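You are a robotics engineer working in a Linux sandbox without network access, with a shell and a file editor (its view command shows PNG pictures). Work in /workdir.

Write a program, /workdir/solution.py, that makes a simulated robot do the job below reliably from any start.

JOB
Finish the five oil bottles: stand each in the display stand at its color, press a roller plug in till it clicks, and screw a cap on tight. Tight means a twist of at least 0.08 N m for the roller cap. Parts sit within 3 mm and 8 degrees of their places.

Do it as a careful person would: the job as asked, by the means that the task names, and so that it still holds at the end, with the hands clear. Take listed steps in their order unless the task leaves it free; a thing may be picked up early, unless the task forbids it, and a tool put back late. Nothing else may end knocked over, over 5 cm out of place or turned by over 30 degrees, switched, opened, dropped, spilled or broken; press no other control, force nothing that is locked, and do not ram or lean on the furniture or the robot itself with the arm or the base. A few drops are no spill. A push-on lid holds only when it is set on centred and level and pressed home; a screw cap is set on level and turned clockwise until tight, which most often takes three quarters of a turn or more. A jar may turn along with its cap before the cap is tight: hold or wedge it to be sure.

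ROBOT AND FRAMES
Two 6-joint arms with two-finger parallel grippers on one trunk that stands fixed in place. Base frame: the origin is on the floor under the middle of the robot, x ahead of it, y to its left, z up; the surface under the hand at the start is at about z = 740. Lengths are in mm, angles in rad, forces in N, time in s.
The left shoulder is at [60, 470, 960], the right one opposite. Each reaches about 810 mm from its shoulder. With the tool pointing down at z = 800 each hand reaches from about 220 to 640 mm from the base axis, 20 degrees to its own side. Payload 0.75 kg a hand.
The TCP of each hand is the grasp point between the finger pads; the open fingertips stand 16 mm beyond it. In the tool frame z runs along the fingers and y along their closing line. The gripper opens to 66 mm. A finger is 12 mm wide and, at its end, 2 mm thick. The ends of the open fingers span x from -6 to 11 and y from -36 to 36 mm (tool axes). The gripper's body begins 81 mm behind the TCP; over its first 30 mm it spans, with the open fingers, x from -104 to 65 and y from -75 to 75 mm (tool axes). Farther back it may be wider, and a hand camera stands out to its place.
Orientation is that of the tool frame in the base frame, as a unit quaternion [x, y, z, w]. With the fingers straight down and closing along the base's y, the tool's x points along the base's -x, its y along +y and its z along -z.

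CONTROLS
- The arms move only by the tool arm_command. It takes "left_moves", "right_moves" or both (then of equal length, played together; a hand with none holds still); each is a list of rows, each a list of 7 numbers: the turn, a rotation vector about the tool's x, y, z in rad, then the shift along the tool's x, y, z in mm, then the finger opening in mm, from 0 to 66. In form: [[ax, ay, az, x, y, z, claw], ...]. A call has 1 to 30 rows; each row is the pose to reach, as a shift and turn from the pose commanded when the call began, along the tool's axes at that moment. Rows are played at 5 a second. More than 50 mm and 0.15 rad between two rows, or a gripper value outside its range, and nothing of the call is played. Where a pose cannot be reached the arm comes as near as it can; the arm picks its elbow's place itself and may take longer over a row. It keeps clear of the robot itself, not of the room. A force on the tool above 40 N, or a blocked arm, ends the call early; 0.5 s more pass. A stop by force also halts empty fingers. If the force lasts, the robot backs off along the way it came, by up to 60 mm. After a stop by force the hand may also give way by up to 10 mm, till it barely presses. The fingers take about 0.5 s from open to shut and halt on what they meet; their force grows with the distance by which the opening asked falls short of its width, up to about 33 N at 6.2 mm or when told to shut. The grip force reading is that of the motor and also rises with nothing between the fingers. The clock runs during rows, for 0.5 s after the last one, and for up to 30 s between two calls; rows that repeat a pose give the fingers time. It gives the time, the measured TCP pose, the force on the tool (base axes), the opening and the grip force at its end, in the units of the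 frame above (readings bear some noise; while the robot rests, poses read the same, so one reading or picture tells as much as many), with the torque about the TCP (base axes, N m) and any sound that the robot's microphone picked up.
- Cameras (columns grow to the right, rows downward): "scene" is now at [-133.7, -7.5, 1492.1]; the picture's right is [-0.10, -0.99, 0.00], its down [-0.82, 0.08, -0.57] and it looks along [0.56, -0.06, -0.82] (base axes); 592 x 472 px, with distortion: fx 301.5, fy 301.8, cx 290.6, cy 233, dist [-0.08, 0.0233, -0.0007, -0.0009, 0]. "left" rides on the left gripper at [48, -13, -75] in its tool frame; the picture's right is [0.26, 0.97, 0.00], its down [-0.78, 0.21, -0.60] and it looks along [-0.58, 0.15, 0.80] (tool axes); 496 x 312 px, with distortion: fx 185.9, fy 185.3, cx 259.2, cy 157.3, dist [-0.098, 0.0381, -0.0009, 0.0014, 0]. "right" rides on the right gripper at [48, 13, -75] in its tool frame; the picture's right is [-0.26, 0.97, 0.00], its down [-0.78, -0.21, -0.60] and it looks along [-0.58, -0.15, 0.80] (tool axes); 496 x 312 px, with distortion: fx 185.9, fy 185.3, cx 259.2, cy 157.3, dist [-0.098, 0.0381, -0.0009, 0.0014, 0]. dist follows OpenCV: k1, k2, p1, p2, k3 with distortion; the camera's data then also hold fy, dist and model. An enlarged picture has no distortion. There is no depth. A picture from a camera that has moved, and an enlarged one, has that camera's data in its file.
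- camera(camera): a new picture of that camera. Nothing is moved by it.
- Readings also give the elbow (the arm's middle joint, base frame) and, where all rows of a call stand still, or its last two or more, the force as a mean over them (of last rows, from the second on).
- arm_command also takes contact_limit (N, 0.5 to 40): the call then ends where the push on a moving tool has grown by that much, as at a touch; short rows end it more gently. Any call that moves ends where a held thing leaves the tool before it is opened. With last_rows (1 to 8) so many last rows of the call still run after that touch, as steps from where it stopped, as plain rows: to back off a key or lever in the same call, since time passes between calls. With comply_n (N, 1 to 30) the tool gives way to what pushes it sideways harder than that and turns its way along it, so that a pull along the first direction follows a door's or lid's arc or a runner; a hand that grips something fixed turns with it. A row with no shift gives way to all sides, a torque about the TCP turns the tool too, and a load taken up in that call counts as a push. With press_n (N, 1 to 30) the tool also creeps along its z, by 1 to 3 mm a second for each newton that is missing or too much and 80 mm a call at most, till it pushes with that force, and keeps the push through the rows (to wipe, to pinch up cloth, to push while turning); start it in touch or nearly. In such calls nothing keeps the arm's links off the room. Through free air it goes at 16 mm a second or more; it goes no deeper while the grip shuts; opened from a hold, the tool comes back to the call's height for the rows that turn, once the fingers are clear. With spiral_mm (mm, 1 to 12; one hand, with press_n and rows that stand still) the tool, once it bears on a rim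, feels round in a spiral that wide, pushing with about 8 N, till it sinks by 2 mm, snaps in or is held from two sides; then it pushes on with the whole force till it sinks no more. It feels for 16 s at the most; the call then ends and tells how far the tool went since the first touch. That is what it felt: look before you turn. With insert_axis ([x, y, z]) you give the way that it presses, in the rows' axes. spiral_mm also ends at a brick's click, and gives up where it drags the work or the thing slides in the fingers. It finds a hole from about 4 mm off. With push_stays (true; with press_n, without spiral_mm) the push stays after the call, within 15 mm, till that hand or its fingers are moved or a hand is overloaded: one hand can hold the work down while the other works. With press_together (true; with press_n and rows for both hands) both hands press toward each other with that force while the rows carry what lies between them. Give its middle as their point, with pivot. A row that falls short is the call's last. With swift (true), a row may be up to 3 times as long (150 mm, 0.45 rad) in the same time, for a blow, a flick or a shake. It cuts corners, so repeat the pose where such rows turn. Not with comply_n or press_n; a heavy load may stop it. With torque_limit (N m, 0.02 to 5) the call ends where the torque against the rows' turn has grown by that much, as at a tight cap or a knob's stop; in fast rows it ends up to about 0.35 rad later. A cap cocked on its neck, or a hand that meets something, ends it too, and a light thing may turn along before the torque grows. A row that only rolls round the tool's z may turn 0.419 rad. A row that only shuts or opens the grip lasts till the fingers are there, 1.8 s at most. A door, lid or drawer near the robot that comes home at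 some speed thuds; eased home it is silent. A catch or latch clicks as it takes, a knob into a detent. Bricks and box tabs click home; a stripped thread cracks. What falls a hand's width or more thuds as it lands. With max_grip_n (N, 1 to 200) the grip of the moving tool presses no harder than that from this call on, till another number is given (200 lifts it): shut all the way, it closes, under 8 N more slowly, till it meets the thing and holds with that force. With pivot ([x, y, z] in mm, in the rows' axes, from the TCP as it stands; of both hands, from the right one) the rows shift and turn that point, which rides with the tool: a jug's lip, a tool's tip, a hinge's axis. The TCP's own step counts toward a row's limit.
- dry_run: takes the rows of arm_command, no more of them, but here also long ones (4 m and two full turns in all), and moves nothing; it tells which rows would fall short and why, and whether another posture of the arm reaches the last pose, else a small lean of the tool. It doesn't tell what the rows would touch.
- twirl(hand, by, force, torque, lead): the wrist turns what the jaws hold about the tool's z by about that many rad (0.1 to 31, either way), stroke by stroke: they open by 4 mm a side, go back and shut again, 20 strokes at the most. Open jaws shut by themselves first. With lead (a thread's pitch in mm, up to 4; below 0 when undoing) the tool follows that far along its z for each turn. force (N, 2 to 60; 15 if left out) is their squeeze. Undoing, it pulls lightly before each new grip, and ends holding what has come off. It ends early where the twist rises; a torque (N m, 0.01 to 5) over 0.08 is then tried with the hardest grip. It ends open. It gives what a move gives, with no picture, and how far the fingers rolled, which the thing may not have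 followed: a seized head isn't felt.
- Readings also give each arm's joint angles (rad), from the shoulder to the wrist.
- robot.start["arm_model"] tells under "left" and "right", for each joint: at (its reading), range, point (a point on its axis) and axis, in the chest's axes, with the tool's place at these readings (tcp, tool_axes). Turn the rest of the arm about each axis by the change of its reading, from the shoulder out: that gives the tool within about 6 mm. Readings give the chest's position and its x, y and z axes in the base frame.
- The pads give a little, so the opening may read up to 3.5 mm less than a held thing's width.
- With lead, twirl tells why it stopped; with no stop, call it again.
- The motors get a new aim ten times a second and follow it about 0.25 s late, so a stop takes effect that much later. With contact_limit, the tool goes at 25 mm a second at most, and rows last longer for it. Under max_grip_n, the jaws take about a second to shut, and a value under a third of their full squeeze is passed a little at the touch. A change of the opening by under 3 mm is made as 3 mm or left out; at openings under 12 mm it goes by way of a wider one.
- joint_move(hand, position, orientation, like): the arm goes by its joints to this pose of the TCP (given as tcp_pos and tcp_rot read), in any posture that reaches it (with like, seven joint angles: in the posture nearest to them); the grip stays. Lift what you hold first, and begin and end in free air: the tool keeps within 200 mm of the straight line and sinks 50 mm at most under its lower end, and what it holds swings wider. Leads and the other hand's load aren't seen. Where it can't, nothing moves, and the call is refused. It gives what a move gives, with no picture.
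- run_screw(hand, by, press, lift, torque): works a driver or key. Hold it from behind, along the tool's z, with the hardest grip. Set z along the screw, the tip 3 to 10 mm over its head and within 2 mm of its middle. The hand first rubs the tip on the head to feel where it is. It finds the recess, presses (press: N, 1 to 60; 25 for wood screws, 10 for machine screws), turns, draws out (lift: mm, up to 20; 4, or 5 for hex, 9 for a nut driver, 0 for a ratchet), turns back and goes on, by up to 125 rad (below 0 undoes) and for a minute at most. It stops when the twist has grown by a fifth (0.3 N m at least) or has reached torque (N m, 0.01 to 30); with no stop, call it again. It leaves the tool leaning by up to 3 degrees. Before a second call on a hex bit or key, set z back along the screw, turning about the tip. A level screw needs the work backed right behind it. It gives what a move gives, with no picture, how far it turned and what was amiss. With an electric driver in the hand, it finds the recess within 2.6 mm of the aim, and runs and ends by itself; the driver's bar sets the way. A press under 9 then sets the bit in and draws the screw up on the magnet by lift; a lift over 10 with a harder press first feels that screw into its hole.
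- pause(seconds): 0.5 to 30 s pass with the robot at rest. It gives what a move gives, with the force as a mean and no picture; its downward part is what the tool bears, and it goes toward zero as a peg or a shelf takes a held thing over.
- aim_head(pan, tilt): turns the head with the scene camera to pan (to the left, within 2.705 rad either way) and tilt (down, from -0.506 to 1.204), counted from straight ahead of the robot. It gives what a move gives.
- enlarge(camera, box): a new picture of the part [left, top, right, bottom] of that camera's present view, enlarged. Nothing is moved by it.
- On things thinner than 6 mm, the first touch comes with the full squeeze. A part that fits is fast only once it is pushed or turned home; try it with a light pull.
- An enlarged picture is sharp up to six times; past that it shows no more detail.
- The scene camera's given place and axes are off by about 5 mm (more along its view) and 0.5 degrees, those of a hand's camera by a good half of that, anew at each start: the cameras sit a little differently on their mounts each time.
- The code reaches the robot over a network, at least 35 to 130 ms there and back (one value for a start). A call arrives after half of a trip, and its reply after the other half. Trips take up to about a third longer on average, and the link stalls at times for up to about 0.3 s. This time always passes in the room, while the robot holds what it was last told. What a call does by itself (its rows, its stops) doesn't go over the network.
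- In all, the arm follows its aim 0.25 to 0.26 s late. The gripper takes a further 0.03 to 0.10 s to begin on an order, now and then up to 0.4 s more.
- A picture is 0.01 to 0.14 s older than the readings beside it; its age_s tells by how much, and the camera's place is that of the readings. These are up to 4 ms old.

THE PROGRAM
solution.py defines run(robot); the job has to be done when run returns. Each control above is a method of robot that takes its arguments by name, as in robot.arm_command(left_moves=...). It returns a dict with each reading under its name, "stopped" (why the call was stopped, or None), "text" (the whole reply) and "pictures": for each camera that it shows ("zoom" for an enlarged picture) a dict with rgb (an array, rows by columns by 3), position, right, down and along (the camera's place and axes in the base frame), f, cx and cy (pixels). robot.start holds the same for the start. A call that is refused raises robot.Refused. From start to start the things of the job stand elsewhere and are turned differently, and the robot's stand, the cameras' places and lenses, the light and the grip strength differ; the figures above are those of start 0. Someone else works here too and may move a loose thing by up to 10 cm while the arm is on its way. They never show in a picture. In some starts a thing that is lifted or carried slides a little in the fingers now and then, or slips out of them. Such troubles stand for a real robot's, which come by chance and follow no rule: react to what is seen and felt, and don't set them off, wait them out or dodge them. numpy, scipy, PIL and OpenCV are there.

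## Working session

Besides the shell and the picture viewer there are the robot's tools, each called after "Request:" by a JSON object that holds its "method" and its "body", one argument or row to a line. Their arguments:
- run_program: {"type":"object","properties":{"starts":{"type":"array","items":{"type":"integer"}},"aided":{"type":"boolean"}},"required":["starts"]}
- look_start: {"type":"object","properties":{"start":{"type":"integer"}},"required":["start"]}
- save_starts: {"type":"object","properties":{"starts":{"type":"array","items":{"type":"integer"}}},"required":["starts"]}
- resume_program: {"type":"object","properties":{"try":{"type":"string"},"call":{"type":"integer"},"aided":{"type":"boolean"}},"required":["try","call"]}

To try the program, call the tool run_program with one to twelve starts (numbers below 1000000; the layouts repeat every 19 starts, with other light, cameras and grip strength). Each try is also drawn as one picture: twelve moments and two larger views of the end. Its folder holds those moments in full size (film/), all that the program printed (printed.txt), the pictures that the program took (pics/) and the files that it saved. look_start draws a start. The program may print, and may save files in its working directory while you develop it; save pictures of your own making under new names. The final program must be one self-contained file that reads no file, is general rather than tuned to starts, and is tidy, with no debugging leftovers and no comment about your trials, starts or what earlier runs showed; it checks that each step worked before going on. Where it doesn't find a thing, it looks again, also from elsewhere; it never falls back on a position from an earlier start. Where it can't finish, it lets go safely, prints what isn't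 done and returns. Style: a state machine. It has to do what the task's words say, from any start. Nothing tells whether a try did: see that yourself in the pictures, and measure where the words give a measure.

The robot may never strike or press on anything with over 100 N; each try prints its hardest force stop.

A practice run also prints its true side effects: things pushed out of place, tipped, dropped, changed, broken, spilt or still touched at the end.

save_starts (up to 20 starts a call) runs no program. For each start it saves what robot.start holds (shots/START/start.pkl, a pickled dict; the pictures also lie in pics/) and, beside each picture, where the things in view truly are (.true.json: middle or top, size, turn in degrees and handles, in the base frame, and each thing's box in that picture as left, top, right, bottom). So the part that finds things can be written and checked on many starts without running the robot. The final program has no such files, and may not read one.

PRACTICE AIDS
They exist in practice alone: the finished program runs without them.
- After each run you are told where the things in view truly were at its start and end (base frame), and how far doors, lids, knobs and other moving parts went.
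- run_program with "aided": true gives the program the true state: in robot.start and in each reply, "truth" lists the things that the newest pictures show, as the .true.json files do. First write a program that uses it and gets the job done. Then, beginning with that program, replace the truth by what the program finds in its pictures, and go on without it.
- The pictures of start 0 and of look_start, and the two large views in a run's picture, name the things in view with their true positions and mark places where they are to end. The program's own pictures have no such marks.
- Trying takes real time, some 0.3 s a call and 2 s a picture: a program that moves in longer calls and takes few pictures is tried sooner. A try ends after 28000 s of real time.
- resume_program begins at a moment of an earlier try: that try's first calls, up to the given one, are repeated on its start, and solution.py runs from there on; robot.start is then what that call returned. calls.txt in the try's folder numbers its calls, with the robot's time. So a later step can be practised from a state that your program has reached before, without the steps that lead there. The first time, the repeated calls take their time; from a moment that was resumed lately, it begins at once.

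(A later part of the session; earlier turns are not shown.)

```bash
cd /workdir && wc -l src/*.py && grep -E "strokes|  d |examine|TROUBLE|follow" runs/052_start232/out.txt | head -120
```

```text
  114 src/10_base.py
   69 src/20_kin.py
  133 src/30_view.py
  178 src/40_board.py
  144 src/45_things.py
  182 src/47_find.py
  158 src/48_world.py
  347 src/50_arm.py
  146 src/60_plan.py
  427 src/70_job.py
 1898 total
  44    follow [0.0 0.0 0.0] [ 0.0  0.0 -0.0]
  82    examine 4 stage 1 gap 0.0 bottle [ -1.1  -0.3 791.0] t0 stand [ 383.0 -108.0  763.0] t0
 107    examine 2 stage 1 gap 0.0 bottle [ -1.1   0.4 791.0] t0 stand [ 383.0 -108.0  763.0] t0
 130    examine 3 stage 1 gap 0.0 bottle [ -0.8  -0.5 791.0] t0 stand [ 382.0 -108.0  763.0] t0
 157    examine 1 stage 1 gap 0.0 bottle [ -0.0   1.2 791.0] t0 stand [ 383.0 -108.0  763.0] t0
 159    follow [0.0 0.0 0.0] [0.0 0.0 0.0]
 211    examine 0 stage 1 gap 0.0 bottle [ -0.4  -0.2 791.0] t0 stand [ 383.0 -107.0  763.0] t0
 243    examine 4 stage 3 gap 0.1 bottle [ -1.0  -0.7 791.0] t0 plug [ -1.0  -0.7 830.0] t0 stand [ 383.0 -107.0  763.0] t0
 284    examine 3 stage 3 gap 0.1 bottle [ -0.3   0.6 791.0] t0 plug [ -0.3   0.6 830.0] t0 stand [ 383.0 -107.0  763.0] t0
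 335    examine 2 stage 3 gap 1.2 bottle [  0.5   0.8 791.0] t0 plug [  0.5   0.8 831.0] t1 stand [ 383.0 -107.0  763.0] t0
 385    examine 1 stage 3 gap 0.1 bottle [ -0.2   0.8 791.0] t0 plug [ -0.2   0.8 830.0] t1 stand [ 383.0 -107.0  763.0] t0
 428    examine 0 stage 3 gap 0.1 bottle [ -0.5  -0.3 791.0] t0 plug [ -0.5  -0.3 830.0] t0 stand [ 383.0 -107.0  763.0] t0
 451    examine 4 stage 4 gap 5.3 bottle [  0.1  -0.8 791.0] t0 cap [  0.1  -0.8 835.0] t0 plug [  0.1  -0.8 830.0] t0 stand [ 383.0 -107.0  763.0] t0 rel 166
 454    strokes place 4 right lean 0 h 120 > -100 q0 [ 1.0  0.9  0.9  0.0  1.3 -1.1] q1 [0.9 0.9 0.9 0.0 1.3 2.7] open 34.99368305732128 cost 0.35
 457       d 0 19.7 [-0.6 -0.6 -3.3] bottle [ -0.5  -0.7 792.0] t0 cap [ -0.5   0.3 833.0] t0 plug [ -0.5  -0.7 830.0] t0 stand [ 383.0 -107.0  763.0] t0 rel -47 [-89.0]
 460       d 34 34.7 [-1.1 -0.5 -1.6] bottle [ -0.5  -0.7 791.0] t0 cap [ -0.5  -0.7 833.0] t0 plug [ -0.5  -0.7 830.0] t0 stand [ 383.0 -107.0  763.0] t0 rel -47 [-89.0]
 463       d 0 19.7 [-0.3 -0.2 -3.6] bottle [ -0.5   0.3 791.0] t1 cap [  0.5   0.3 832.0] t1 plug [  0.5   0.3 830.0] t1 stand [ 383.0 -108.0  763.0] t0 rel 104 [-89.0]
 466       d 34 34.7 [-1.8 -0.4 -1.1] bottle [ -0.5   0.3 791.0] t0 cap [ -0.5   0.3 832.0] t0 plug [ -0.5   0.3 830.0] t0 stand [ 383.0 -108.0  763.0] t0 rel 104 [-89.0]
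 468       d 34 34.7 [-0.1  0.2  1.1] bottle [ -0.5   0.3 791.0] t0 cap [ -0.5   0.3 832.0] t0 plug [ -0.5   0.3 830.0] t0 stand [ 383.0 -108.0  763.0] t0 rel 104 [-89.0]
 471       d 0 19.7 [-0.3 -0.2 -1.4] bottle [ -0.5   0.3 791.0] t0 cap [  0.5   0.3 830.0] t0 plug [  0.5   0.3 830.0] t0 stand [ 383.0 -107.0  763.0] t0 rel -105 [-89.0]
 474       d 34 34.7 [-1.5 -0.5 -1.5] bottle [ -0.5   0.3 791.0] t0 cap [ -0.5   0.3 830.0] t0 plug [ -0.5   0.3 830.0] t0 stand [ 383.0 -107.0  763.0] t0 rel -105 [-89.0]
 476       d 34 34.7 [0.3 0.3 0.6] bottle [ -0.5   0.3 791.0] t0 cap [ -0.5   0.3 830.0] t0 plug [ -0.5   0.3 830.0] t0 stand [ 383.0 -107.0  763.0] t0 rel -105 [-89.0]
 479       d 0 19.7 [-0.3 -0.6 -0.6] bottle [  0.5  -0.7 792.0] t0 cap [  0.5  -0.7 830.0] t0 plug [  0.5  -0.7 830.0] t0 stand [ 383.0 -107.0  763.0] t0 rel 179 [-89.0]
 481       d 34 34.7 [ 0.7 -4.5 28.5] bottle [ -0.5  -0.7 791.0] t0 cap [ -0.5  -0.7 829.0] t0 plug [ -0.5  -0.7 830.0] t0 stand [ 383.0 -107.0  763.0] t0 rel 179 [-89.0]
 484    examine 4 stage 4 gap 0.0 bottle [ -0.6  -0.6 791.0] t0 cap [ -0.6  -0.6 829.0] t0 plug [ -0.6  -0.6 830.0] t0 stand [ 383.0 -107.0  763.0] t0 rel 179
 487    strokes place 4 right lean 12 h 40 > -10 q0 [ 1.0  0.7  1.2 -0.1  1.0  0.3] q1 [ 1.0  0.8  1.1 -0.2  1.2  1.3] open 34.99368305732129 cost 1.01
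 489       d 0 20.3 [-1.8 -0.3 -2.7] bottle [ -0.8   0.6 793.0] t2 cap [ -1.8   0.6 831.0] t2 plug [ -1.8   0.6 831.0] t2 stand [ 379.0 -106.0  763.0] t0 rel 165 [-91.0]
 491       d 34 35.3 [-0.5 -0.7 -1.7] bottle [  0.2   0.6 791.0] t0 cap [  0.2   0.6 829.0] t0 plug [  0.2   0.6 830.0] t0 stand [ 379.0 -106.0  763.0] t0 rel 165 [-91.0]
 493       d 0 19.7 [-3.4  1.2 -5.4] bottle [ -4.8   2.6 792.0] t1 cap [ -4.8   2.6 830.0] t1 plug [ -4.8   1.6 830.0] t1 stand [ 358.0 -100.0  763.0] t0 rel 165 [-102.0]
 495       d 34 34.9 [-2.8  1.0 31.2] bottle [ -4.8   3.6 791.0] t0 cap [ -4.8   3.6 829.0] t0 plug [ -4.8   3.6 830.0] t0 stand [ 358.0 -100.0  763.0] t0 rel 165 [-102.0]
 497 TROUBLE the stand is not where it was
 501    follow [0.0 0.0 0.0] [-24.7  15.3 -10.7]
 505    examine 4 stage 5 gap -0.1 bottle [  0.5  -0.2 791.0] t0 cap [  0.5  -0.2 829.0] t0 plug [  0.5  -0.2 830.0] t0 stand [ 358.0 -100.0  763.0] t0 rel 165
 508    follow [0.0 0.0 0.0] [ 0.0 -0.0 -0.0]
 539    examine 3 stage 4 gap 5.3 bottle [ -0.4   0.0 791.0] t0 cap [ -0.4   0.0 835.0] t0 plug [ -0.4   0.0 830.0] t0 stand [ 358.0 -100.0  763.0] t0 rel -2
 542    strokes place 3 right lean 0 h 120 > -100 q0 [ 0.9  0.7  1.2  0.0  1.2 -1.1] q1 [0.9 0.7 1.3 0.0 1.2 2.7] open 34.99368305732128 cost 0.26
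 545       d 0 20.0 [ 0.1  0.6 -2.0] bottle [ -0.3  -0.1 791.0] t0 cap [ -0.3  -0.1 833.0] t0 plug [ -0.3  -0.1 830.0] t0 stand [ 358.0 -100.0  763.0] t0 rel 143 [-102.0]
 548       d 34 35.0 [-0.0 -0.2 -0.8] bottle [ -0.3  -0.1 791.0] t0 cap [ -0.3  -0.1 833.0] t0 plug [ -0.3  -0.1 830.0] t0 stand [ 358.0 -100.0  763.0] t0 rel 143 [-102.0]
 551       d 0 19.7 [ 0.3  0.7 -2.4] bottle [ -0.3   0.9 791.0] t1 cap [  0.7   0.9 832.0] t1 plug [  0.7   0.9 830.0] t1 stand [ 358.0 -100.0  763.0] t0 rel -71 [-102.0]
 554       d 34 34.7 [-0.5  0.3 -0.8] bottle [ -0.3  -0.1 791.0] t0 cap [ -0.3  -0.1 832.0] t0 plug [ -0.3  -0.1 830.0] t0 stand [ 358.0 -100.0  763.0] t0 rel -71 [-102.0]
 557       d 0 19.7 [ 0.2  0.1 -2.9] bottle [ -0.3   0.9 792.0] t1 cap [  0.7   0.9 830.0] t1 plug [  0.7   0.9 830.0] t1 stand [ 358.0 -100.0  763.0] t0 rel 76 [-102.0]
 559       d 34 34.7 [ 1.7 -3.2 29.2] bottle [ -0.3  -0.1 791.0] t0 cap [ -0.3  -0.1 830.0] t0 plug [ -0.3  -0.1 830.0] t0 stand [ 358.0 -100.0  763.0] t0 rel 76 [-102.0]
 562    examine 3 stage 4 gap 0.5 bottle [ -0.4  -0.1 791.0] t0 cap [ -0.4  -0.1 830.0] t0 plug [ -0.4  -0.1 830.0] t0 stand [ 358.0 -100.0  763.0] t0 rel 76
 565    strokes place 3 right lean 0 h -0 > -50 q0 [0.9 0.7 1.2 0.0 1.2 1.0] q1 [0.9 0.7 1.2 0.0 1.2 1.8] open 34.993683057321306 cost 1.00
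 567       d 0 19.7 [-0.0 -0.9 -2.1] bottle [ -0.1  -0.2 791.0] t0 cap [ -0.1  -0.2 830.0] t0 plug [ -0.1  -0.2 830.0] t0 stand [ 358.0 -100.0  763.0] t0 rel 24 [-102.0]
 569       d 34 34.7 [0.8 0.7 1.1] bottle [ -0.1  -0.2 791.0] t0 cap [ -0.1  -0.2 830.0] t0 plug [ -0.1  -0.2 830.0] t0 stand [ 358.0 -100.0  763.0] t0 rel 24 [-102.0]
 571       d 0 19.7 [-0.1 -0.8 -3.2] bottle [ -0.1   0.8 792.0] t2 cap [ -1.1   1.8 830.0] t2 plug [ -1.1   1.8 830.0] t2 stand [ 358.0 -100.0  763.0] t0 rel -1 [-102.0]
 573       d 34 34.9 [0.1 1.1 0.5] bottle [ -0.1  -0.2 791.0] t0 cap [ -0.1  -0.2 829.0] t0 plug [ -0.1  -0.2 830.0] t0 stand [ 358.0 -100.0  763.0] t0 rel -2 [-102.0]
 575       d 0 19.7 [-0.2 -2.0 -6.8] bottle [ -0.1  -0.2 792.0] t0 cap [ -1.1  -0.2 830.0] t0 plug [ -1.1  -0.2 830.0] t1 stand [ 358.0 -100.0  763.0] t0 rel -1 [-102.0]
 577       d 34 34.7 [-1.4 -3.0 31.7] bottle [ -0.1  -0.2 791.0] t0 cap [ -0.1  -0.2 829.0] t0 plug [ -0.1  -0.2 830.0] t0 stand [ 358.0 -100.0  763.0] t0 rel -1 [-102.0]
 580    examine 3 stage 5 gap -0.1 bottle [ -0.2  -0.3 791.0] t0 cap [ -0.2  -0.3 829.0] t0 plug [ -0.2  -0.3 830.0] t0 stand [ 358.0 -100.0  763.0] t0 rel -1
```

```bash
cd /workdir && cat src/70_job.py
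```

```text
# ------------------------------------------------------- the state machine

# Hand poses over the board for the right arm (x, y, z, heading, lean, roll), mirrored for the left.
CALIBRATION_POSES = ((-70, -120, 180, 0, 0, 0), (-70, -120, 150, 0, 0, 70), (-60, -100, 150, 0, 0, -70),
                     (-80, -60, 150, 20, 20, 0), (-90, -60, 150, 70, 25, 0), (-100, -200, 140, 60, 15, 0),
                     (-60, -40, 130, 40, 35, 0))
# Where a part is tried in turn, ahead of and beside its seat as the hand sees it.
INSERT_OFFSETS = ((-0.3, 0), (-1.5, 0), (0, 0), (-2.7, 0), (1.2, 0), (-1, 1.3), (-1, -1.3), (-3.8, 0))


def between_pads(frame):
    """A thing's pose in the tool frame once the pads have shut on its sides and centred it."""
    if abs(frame[1, 2]) > 0.7:
        return frame
    axis, across = unit(frame[:3, 2] * [1, 0, 1]), np.array([0.0, 1.0, 0.0])
    return pose(np.c_[np.cross(across, axis), across, axis], frame[:3, 3] * [1, 0, 1])


class Job:
    """Each state is a method that does one step, checks it and returns the next state."""

    ROUNDS = 3
    TRIES = 10              # moves for one part of one place in a round
    SETBACKS = 30
    PRESSES = (3, 6, 9, 12, 15, 18, 21, 24, 27)
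    PITCH = 3.0

    def __init__(self, robot):
        self.robot, self.head = robot, Head(robot)
        self.arms = [Arm(robot, "left"), Arm(robot, "right")]
        self.world = self.bench = self.planner = self.move = self.place = self.goal = self.way = None
        self.searches = self.setbacks = self.reviews = 0

    def run(self):
        state = self.prepare
        while state:
            try:
                state = state()
            except (Trouble, self.robot.Refused, np.linalg.LinAlgError, cv2.error) as trouble:
                print(f"{state.__name__}: {trouble}")
                self.setbacks += 1
                self.arm.snags.append(self.arm.tool)
                state = self.recover if self.world and self.setbacks < self.SETBACKS else self.finish

    # ---- getting to know the bench

    def prepare(self):
        for arm in self.arms:
            arm.park()
        self.bench = self.head.find_bench()
        if not self.bench:
            raise Trouble("the board with the stand is not to be seen")
        self.world = World(self.bench, patch_colours(self.head.picture(self.bench.holes()[2], 280), self.bench))
        self.planner = Planner(self.world, self.arms)
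        return self.calibrate

    def calibrate(self):
        """Let each hand see the board from several postures."""
        for arm in self.arms:
            self.use(arm)
            side = arm.kin.sense
            for x, y, z, heading, lean, roll in CALIBRATION_POSES:
                rotation = facing(side * heading * DEG, lean * DEG) @ turn(2, side * roll * DEG)
                arm.travel(arm.reachable(self.bench.board @ pose(rotation, [x, side * y, z])), 40)
                arm.locate(self.bench)
        return self.survey

    def survey(self):
        """Look over the whole table with the head's camera."""
        self.use(None)
        self.head.follow(self.bench)
        self.world.forget_faint()
        for spot in apply(self.bench.board, grid((-130, 90), (345, 115, -115, -345), [10])):
            self.world.observe(self.head.picture(spot, 290), spot)
        return self.choose

    def search(self):
        """Look with the hands, first where the head cannot see."""
        side = 1 if NEEDS[self.place.stage] is BOTTLE else -1
        spots = grid((-150, -10, 130), side * np.array([210, 350, 70, -70, -210, -350]), [0])
        for spot in apply(self.bench.board, spots):
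            arm = self.use(min(self.arms, key=lambda arm: norm(spot - arm.kin.shoulder)))
            stand_off = [max(spot[0], ROBOT_PLATE.high[0] + 70), spot[1] - 50 * arm.kin.sense, 0]
            arm.travel(arm.reachable(pose(facing(arm.kin.sense * np.pi / 2, 0), stand_off)), WIDE_OPEN)
            self.look(spot)
            if self.plan([self.place]):
                break
        return self.choose

    # ---- fetching a part

    def choose(self):
        """Decide what comes next: all bottles, then all plugs, then all caps."""
        places = [place for place in self.world.places
                  if place.stage < TIGHT and place.tries[NEEDS[place.stage]] < self.TRIES]
        if not places:
            return self.review
        part = NEEDS[min(place.stage for place in places)]
        places = [place for place in places if NEEDS[place.stage] is part]
        places.sort(key=self.planner.remoteness, reverse=True)
        self.place = places[0]
        if self.place.stage in (PLUG_SET, CAP_SET):
            self.place.tries[part] += 1
            return self.press_home if part is PLUG else self.screw
        if self.plan(places if part is BOTTLE else places[:1]):
            self.place, self.searches = self.move.place, 0
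            self.place.tries[part] += 1
            return self.approach
        self.searches += 1
        if self.searches > 2:
            print(f"no {part.name} within reach is left for place {self.place.index + 1}")
            self.place.tries[part], self.searches = self.TRIES, 0
            return self.choose
        return self.survey if self.searches == 1 else self.search

    def approach(self):
        """Look at the part from close above: it may have been moved."""
        thing, arm = self.move.thing, self.use(self.move.take.arm)
        above = arm.raised(self.move.take.frame)
        back = above[:3, 2] / above[2, 2] * (above - self.move.take.frame)[2, 3] * [1, 1, 0]
        arm.travel(arm.reachable(shifted(above, back / max(norm(back) / 90, 1))), WIDE_OPEN)
        self.look(thing.centre)
        if thing not in self.world.loose:
            self.world.loose.append(thing)
            self.look_down(thing.centre, thing.centre - arm.kin.shoulder, 45)
        if thing not in self.world.loose:
            self.world.observe(arm.picture(thing.centre, 260), thing.centre)
            return self.choose
        for distance in (70, -70):
            if thing.shape is CAP and thing.heading < 0.25:
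                self.look_down(thing.centre, thing.axis * (thing.axis @ (thing.centre - arm.kin.shoulder)), distance)
        if thing not in self.world.suited(self.place):
            return self.choose
        self.move = self.planner.move([(thing, self.place)], arm)
        return self.grasp if self.move.take.arm is arm and self.move.cost < TOO_COSTLY else self.choose

    def grasp(self):
        arm, thing, (_, _, frame, opening) = self.arm, self.move.thing, self.move.take
        grip = inv(thing.frame) @ frame
        arm.travel(shifted(frame, 42 * UP), opening + 6)
        arm.locate(self.bench)
        if self.world.measure(arm.picture(thing.centre, thing.shape.length + 35), thing) < 0.42:
            self.world.doubt(thing)
            return self.approach
        frame = thing.frame @ grip
        arm.line(shifted(frame, 14 * UP), 50, opening)
        arm.settle(shifted(frame, 14 * UP), 1.5)
        arm.line(frame, 25)
        arm.settle(frame, 1.0, 2)
        arm.squeeze = LIGHT_SQUEEZE if abs(grip[2, 1]) > 0.7 else FULL_SQUEEZE
        arm.shut()
        if not thing.shape.width - 3.5 < arm.opening < opening - 1.5:
            self.world.doubt(thing)
            raise Trouble(f"the fingers missed the {thing.shape.name}")
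        self.world.loose.remove(thing)
        arm.load = Thing(thing.shape, between_pads(inv(arm.tool) @ thing.frame))
        arm.rise()
        return self.carry

    def carry(self):
        """See how the part sits in the fingers and bring it over its goal."""
        arm, part = self.arm, self.arm.load.shape
        self.goal = self.move.shelf or self.world.seated(self.place, part)
        if self.goal.upright:
            self.check_load()
        self.goal, self.way = self.planner.put(arm, [self.goal])
        if self.way.cost > TOO_COSTLY:
            raise Trouble(f"the {part.name} sits badly in the fingers")
        if self.move.shelf:
            return self.shelve
        arm.travel(shifted(self.way.frame, (part.rim - part.seat + 12) * UP))
        return self.insert

    def shelve(self):
        """Lay the part on a free spot, where it can be gripped anew."""
        self.set_down(12)
        return self.choose

    def insert(self):
        """Line the part up with its seat by sight and lower it; where it lands on the rim, try a little aside."""
        arm, part = self.arm, self.arm.load.shape
        depth = part.rim - part.seat
        for attempt, (ahead, aside) in enumerate(INSERT_OFFSETS):
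            self.check_load(np.arange(-28, 29, 14) * DEG if attempt else [0])
            frame = self.fitted(self.seat() + turn(2, bearing(arm.tool[:3, 2])) @ [ahead, aside, 0])
            over, entered = shifted(frame, (depth + 5) * UP), shifted(frame, (depth - 8) * (part is BOTTLE) * UP)
            arm.line(over, 20)
            arm.settle(over, 1.2, 2)
            if (arm.tool - over)[2, 3] > 6:
                break
            arm.line(entered, 15)
            if (arm.tool - entered)[2, 3] < 5.5 and (part is not PLUG or self.press_in(frame[2, 3] + 1.6)):
                if part is BOTTLE:
                    arm.line(shifted(arm.tool, (frame - arm.tool)[2, 3] * UP), 20)
                self.release()
                return self.check
            arm.line(shifted(over, 7 * UP), 30)
        raise Trouble(f"the {part.name} would not go in")

    # ---- finishing a part

    def check(self):
        self.inspect(self.place)
        return self.choose

    def press_home(self):
        """Grip a plug that has not clicked, which also rights it, and press harder."""
        frame = self.come_to(PLUG, [0])[0]
        self.arm.settle(frame, 1.2, 2)
        self.arm.shut()
        self.place.clicked = self.arm.press(self.PRESSES[1:])
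        self.release()
        return self.check

    def screw(self):
        """Run the cap down its thread stroke by stroke, pressing so that the bottle stays still."""
        if self.place.gap > 0.9:
            arc = self.come_to(CAP, range(3, 23))
            self.strokes(arc, arc, -6 * UP, spare=0)
            return self.check
        return self.tighten

    def tighten(self):
        """Cant the bottle so that it wedges in its hole, and turn the cap until the bottle slips.

        A wedged bottle holds about twice the twist that is needed.
        """
        place, arc = self.place, self.come_to(CAP, range(3, 6))
        aside = arc[len(arc) // 2][:3, 1] * self.arm.kin.sense
        hinge = np.cross(UP, aside) * DEG
        foot, head = self.world.bottle(place).at(np.array([BOTTLE.rim / 2, CAPPED.length - 7]))
        cants = [about(foot, tilt(7 * share * hinge)) @ about(head, tilt(5 * share * hinge))
                 for share in np.linspace(0, 1, 5)]
        path = [*(cants @ arc[0]), *(cants[-1] @ arc), *(cants[::-1] @ arc[-1])]
        self.strokes(arc, path, -11 * UP + 2 * aside, spare=0.8)
        place.wedged = True
        return self.check

    # ---- ending

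    def review(self):
        """Look at every place once more; one that is not finished gets another round."""
        for place in self.world.places:
            self.inspect(place)
            place.tries = dict.fromkeys(PARTS, 0)
        self.reviews += 1
        finished = all(place.stage == TIGHT for place in self.world.places)
        return self.finish if finished or self.reviews == self.ROUNDS else self.survey

    def recover(self):
        """Get the hand free, putting down what it still holds, and look again."""
        arm = self.arm
        arm.adrift = True
        self.put_aside()
        arm.load = None
        arm.rise(min(max(arm.claw, arm.opening + 8), WIDE_OPEN))
        self.use(None)
        self.head.follow(self.bench)
        if self.place:
            self.inspect(self.place)
        return self.survey

    def finish(self):
        for step in (self.put_aside, *(arm.park for arm in self.arms)):
            try:
                step()
            except (Trouble, self.robot.Refused) as trouble:
                print(f"finish: {trouble}")
        left = [f"place {place.index + 1} {LEFT_TO_DO[place.stage]}" for place in self.world.places
                if place.stage < TIGHT] if self.world else ["nothing was begun"]
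        if left:
            print("Not done: " + "; ".join(left))
        else:
            print("All five bottles stand at their colours, plugged and capped.")

    # ---- steps that the states share

    def use(self, arm):
        """Only one arm at a time is over the table."""
        for other in self.arms:
            if other is not arm:
                other.park()
        self.arm = arm or self.arm
        return arm

    def plan(self, places):
        """Find the best move for one of these places; whether there is a feasible one."""
        pairs = [(thing, place) for place in places for thing in self.world.suited(place)]
        self.move = self.planner.move(pairs, self.arm) if pairs else None
        return bool(pairs) and self.move.cost < TOO_COSTLY

    def look(self, spot):
        self.arm.locate(self.bench)
        self.world.observe(self.arm.picture(spot, 170), spot)

    def look_down(self, spot, direction, distance):
        """Look with the fingers straight down, from a distance short of the spot in a direction."""
        arm, heading = self.arm, bearing(direction)
        arm.travel(arm.reachable(pose(facing(heading, 0), spot - distance * turn(2, heading)[:, 0])))
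        self.look(spot)

    def inspect(self, place):
        """Look at a place from the front and note how far it has got."""
        hole = self.bench.holes()[place.index]
        arm = self.use(min(self.arms, key=lambda arm: norm(hole - arm.kin.shoulder) - 200 * (arm is self.arm)))
        heading = np.clip(bearing(hole - arm.kin.shoulder), -25 * DEG, 25 * DEG)
        arm.travel(arm.reachable(pose(facing(heading, 30 * DEG), hole - 40 * turn(2, heading)[:, 0])), WIDE_OPEN)
        if not arm.locate(self.bench):
            raise Trouble("the stand is not where it was")
        self.world.examine(arm.picture(hole + 52 * UP, 85), place)

    def check_load(self, swings=(0,)):
        """Measure the held part's pose, starting from some angles by which it may have swung between the pads."""
        arm, load = self.arm, self.arm.load
        if arm.opening < load.shape.width - 4.5:
            raise Trouble(f"the {load.shape.name} has slipped")
        view = arm.picture(apply(arm.tool, load.centre), load.shape.length + 14)
        spread = (0.7, 1 + load.shape.length / 25, 1.5, 0.6, 1.5, 0.01)
        guesses = [arm.tool @ about(load.at(load.shape.hold + 4), turn(1, swing)) @ load.frame for swing in swings]
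        fits = [(*refine(view, self.bench, load.shape, guess, spread), swing) for guess, swing in zip(guesses, swings)]
        frame, fit, swing = max(fits, key=lambda trial: trial[1].share - 0.05 * bool(trial[2]))
        if fit.share < 0.4:
            raise Trouble(f"the {load.shape.name} does not sit in the fingers as expected")
        if load.shape is PLUG:      # too small for the picture to tell its distance
            sight = unit(frame[:3, 3] - view.pose[:3, 3])
            frame = shifted(frame, -0.75 * sight * (sight @ apply(frame - arm.tool @ load.frame, PLUG.hold * UP)))
        load.frame = inv(arm.tool) @ frame
        if swing:
            raise Trouble(f"the {load.shape.name} has tipped between the fingers")

    def seat(self):
        """Where the held part's lower end belongs, as this hand sees it."""
        arm, part = self.arm, self.arm.load.shape
        arm.locate(self.bench)
        if part is BOTTLE:
            return self.bench.holes()[self.place.index]
        bottle = self.world.bottle(self.place)
        view = arm.picture_past_load(bottle.at(part.rim - 14), 50)
        bottle.frame, fit = refine(view, self.bench, bottle.shape, bottle.frame, (0.5, 0.5, 1.2, 1.2, 0.8, 0.01))
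        if fit.share < 0.38:
            raise Trouble("the bottle is not where it was")
        return bottle.at(part.seat)

    def press_in(self, ceiling):
        """Press the held plug; whether it has clicked, or at least sticks in the neck so that it can be let go."""
        self.place.clicked = self.arm.press(self.PRESSES, ceiling)
        return self.place.clicked or self.sticks()

    def sticks(self):
        """Whether the bottle comes along when the held plug is lifted a little; if so, both are lowered again."""
        arm, low, bottle = self.arm, self.arm.tool, self.world.bottle(self.place)
        arm.line(shifted(low, 9 * UP), 15)
        view, rise = arm.picture_past_load(bottle.at(52), 64), (arm.tool - low)[2, 3]
        stayed, followed = (refine(view, self.bench, BOTTLE, shifted(bottle.frame, height * UP),
                                   (1, 1, 1.2, 1.2, 0.8, 0.01), thorough=False)[1].share for height in (0, rise))
        if followed > stayed:
            arm.line(low, 15)
        return followed > stayed

    def fitted(self, seat):
        """The tool pose nearest to the present one in which the held part stands upright on a point."""
        held = self.arm.tool @ self.arm.load.frame
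        return shifted(about(held[:3, 3], tilt(np.cross(held[:3, 2], UP))) @ self.arm.tool, seat - held[:3, 3])

    def put_aside(self):
        """Lay what the hand still holds on a free spot, however it sits in the fingers."""
        arm = self.arm
        if arm.holds():
            arm.rise()
            shelves = self.planner.shelves(arm.load.shape, np.arange(-40, 41, 20) * DEG)
            self.goal, self.way = self.planner.put(arm, shelves)
            self.set_down(37)
            self.move.thing.heading = 0.0

    def set_down(self, start):
        """Lower the held part onto its goal from a height, no farther than until it bears."""
        self.arm.travel(shifted(self.way.frame, start * UP))
        for height in np.arange(start, -1, -12.5)[1:]:
            self.arm.line(shifted(self.way.frame, height * UP), 20)
            if (self.arm.tool - self.way.frame)[2, 3] > height + 6:
                break
        self.release()
        self.move.thing.frame = self.goal.frame
        self.world.loose.append(self.move.thing)

    def release(self):
        self.arm.load = None
        self.arm.rise(self.way.opening)

    def topmost(self, part):
        """The plug or cap on the present place's bottle, on its way home."""
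        bottle, gap = self.world.bottle(self.place), 3.2 if part is PLUG else self.place.gap / 2
        return Thing(part, pose(None, bottle.at(bottle.shape.length - part.length + gap)))

    def come_to(self, part, steps):
        """Bring the open fingers round the topmost part; gives the tool poses that go clockwise round it from there."""
        before = self.topmost(part)
        self.way, angle = self.planner.sweep(before, steps, self.arm)
        if self.way.cost > TOO_COSTLY:
            raise Trouble(f"no hand can get at the {part.name}")
        arm = self.use(self.way.arm)
        arm.squeeze = FULL_SQUEEZE
        arm.travel(shifted(self.way.frame, 25 * UP), self.way.opening)
        arm.locate(self.bench)
        after, grip = self.topmost(part), inv(before.frame) @ self.way.frame
        arm.line(after.frame @ grip, 30)
        return [after.frame @ pose(turn(2, -step)) @ grip for step in np.linspace(0, angle, int(angle / 0.12) + 3)]

    def strokes(self, arc, path, force, spare):
        """Turn the cap along a path, going back along the arc with open fingers, as often as its gap calls for."""
        arm = self.arm
        gain = (len(arc) - 1) * norm(to_twist(inv(arc[0]) @ arc[1])[:3]) - 0.12
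        for stroke in range(int((max(self.place.gap, 0) / self.PITCH * 2 * np.pi + spare) / gain) + 1):
            if stroke:
                arm.follow(arc[::-1], self.way.opening)
            arm.settle(arc[0], 1.5, 2)
            arm.twist(path, force)
            if arm.opening < CAP.width - 4.5:
                raise Trouble("the fingers lost the cap")
        self.release()


def run(robot):
    Job(robot).run()
```

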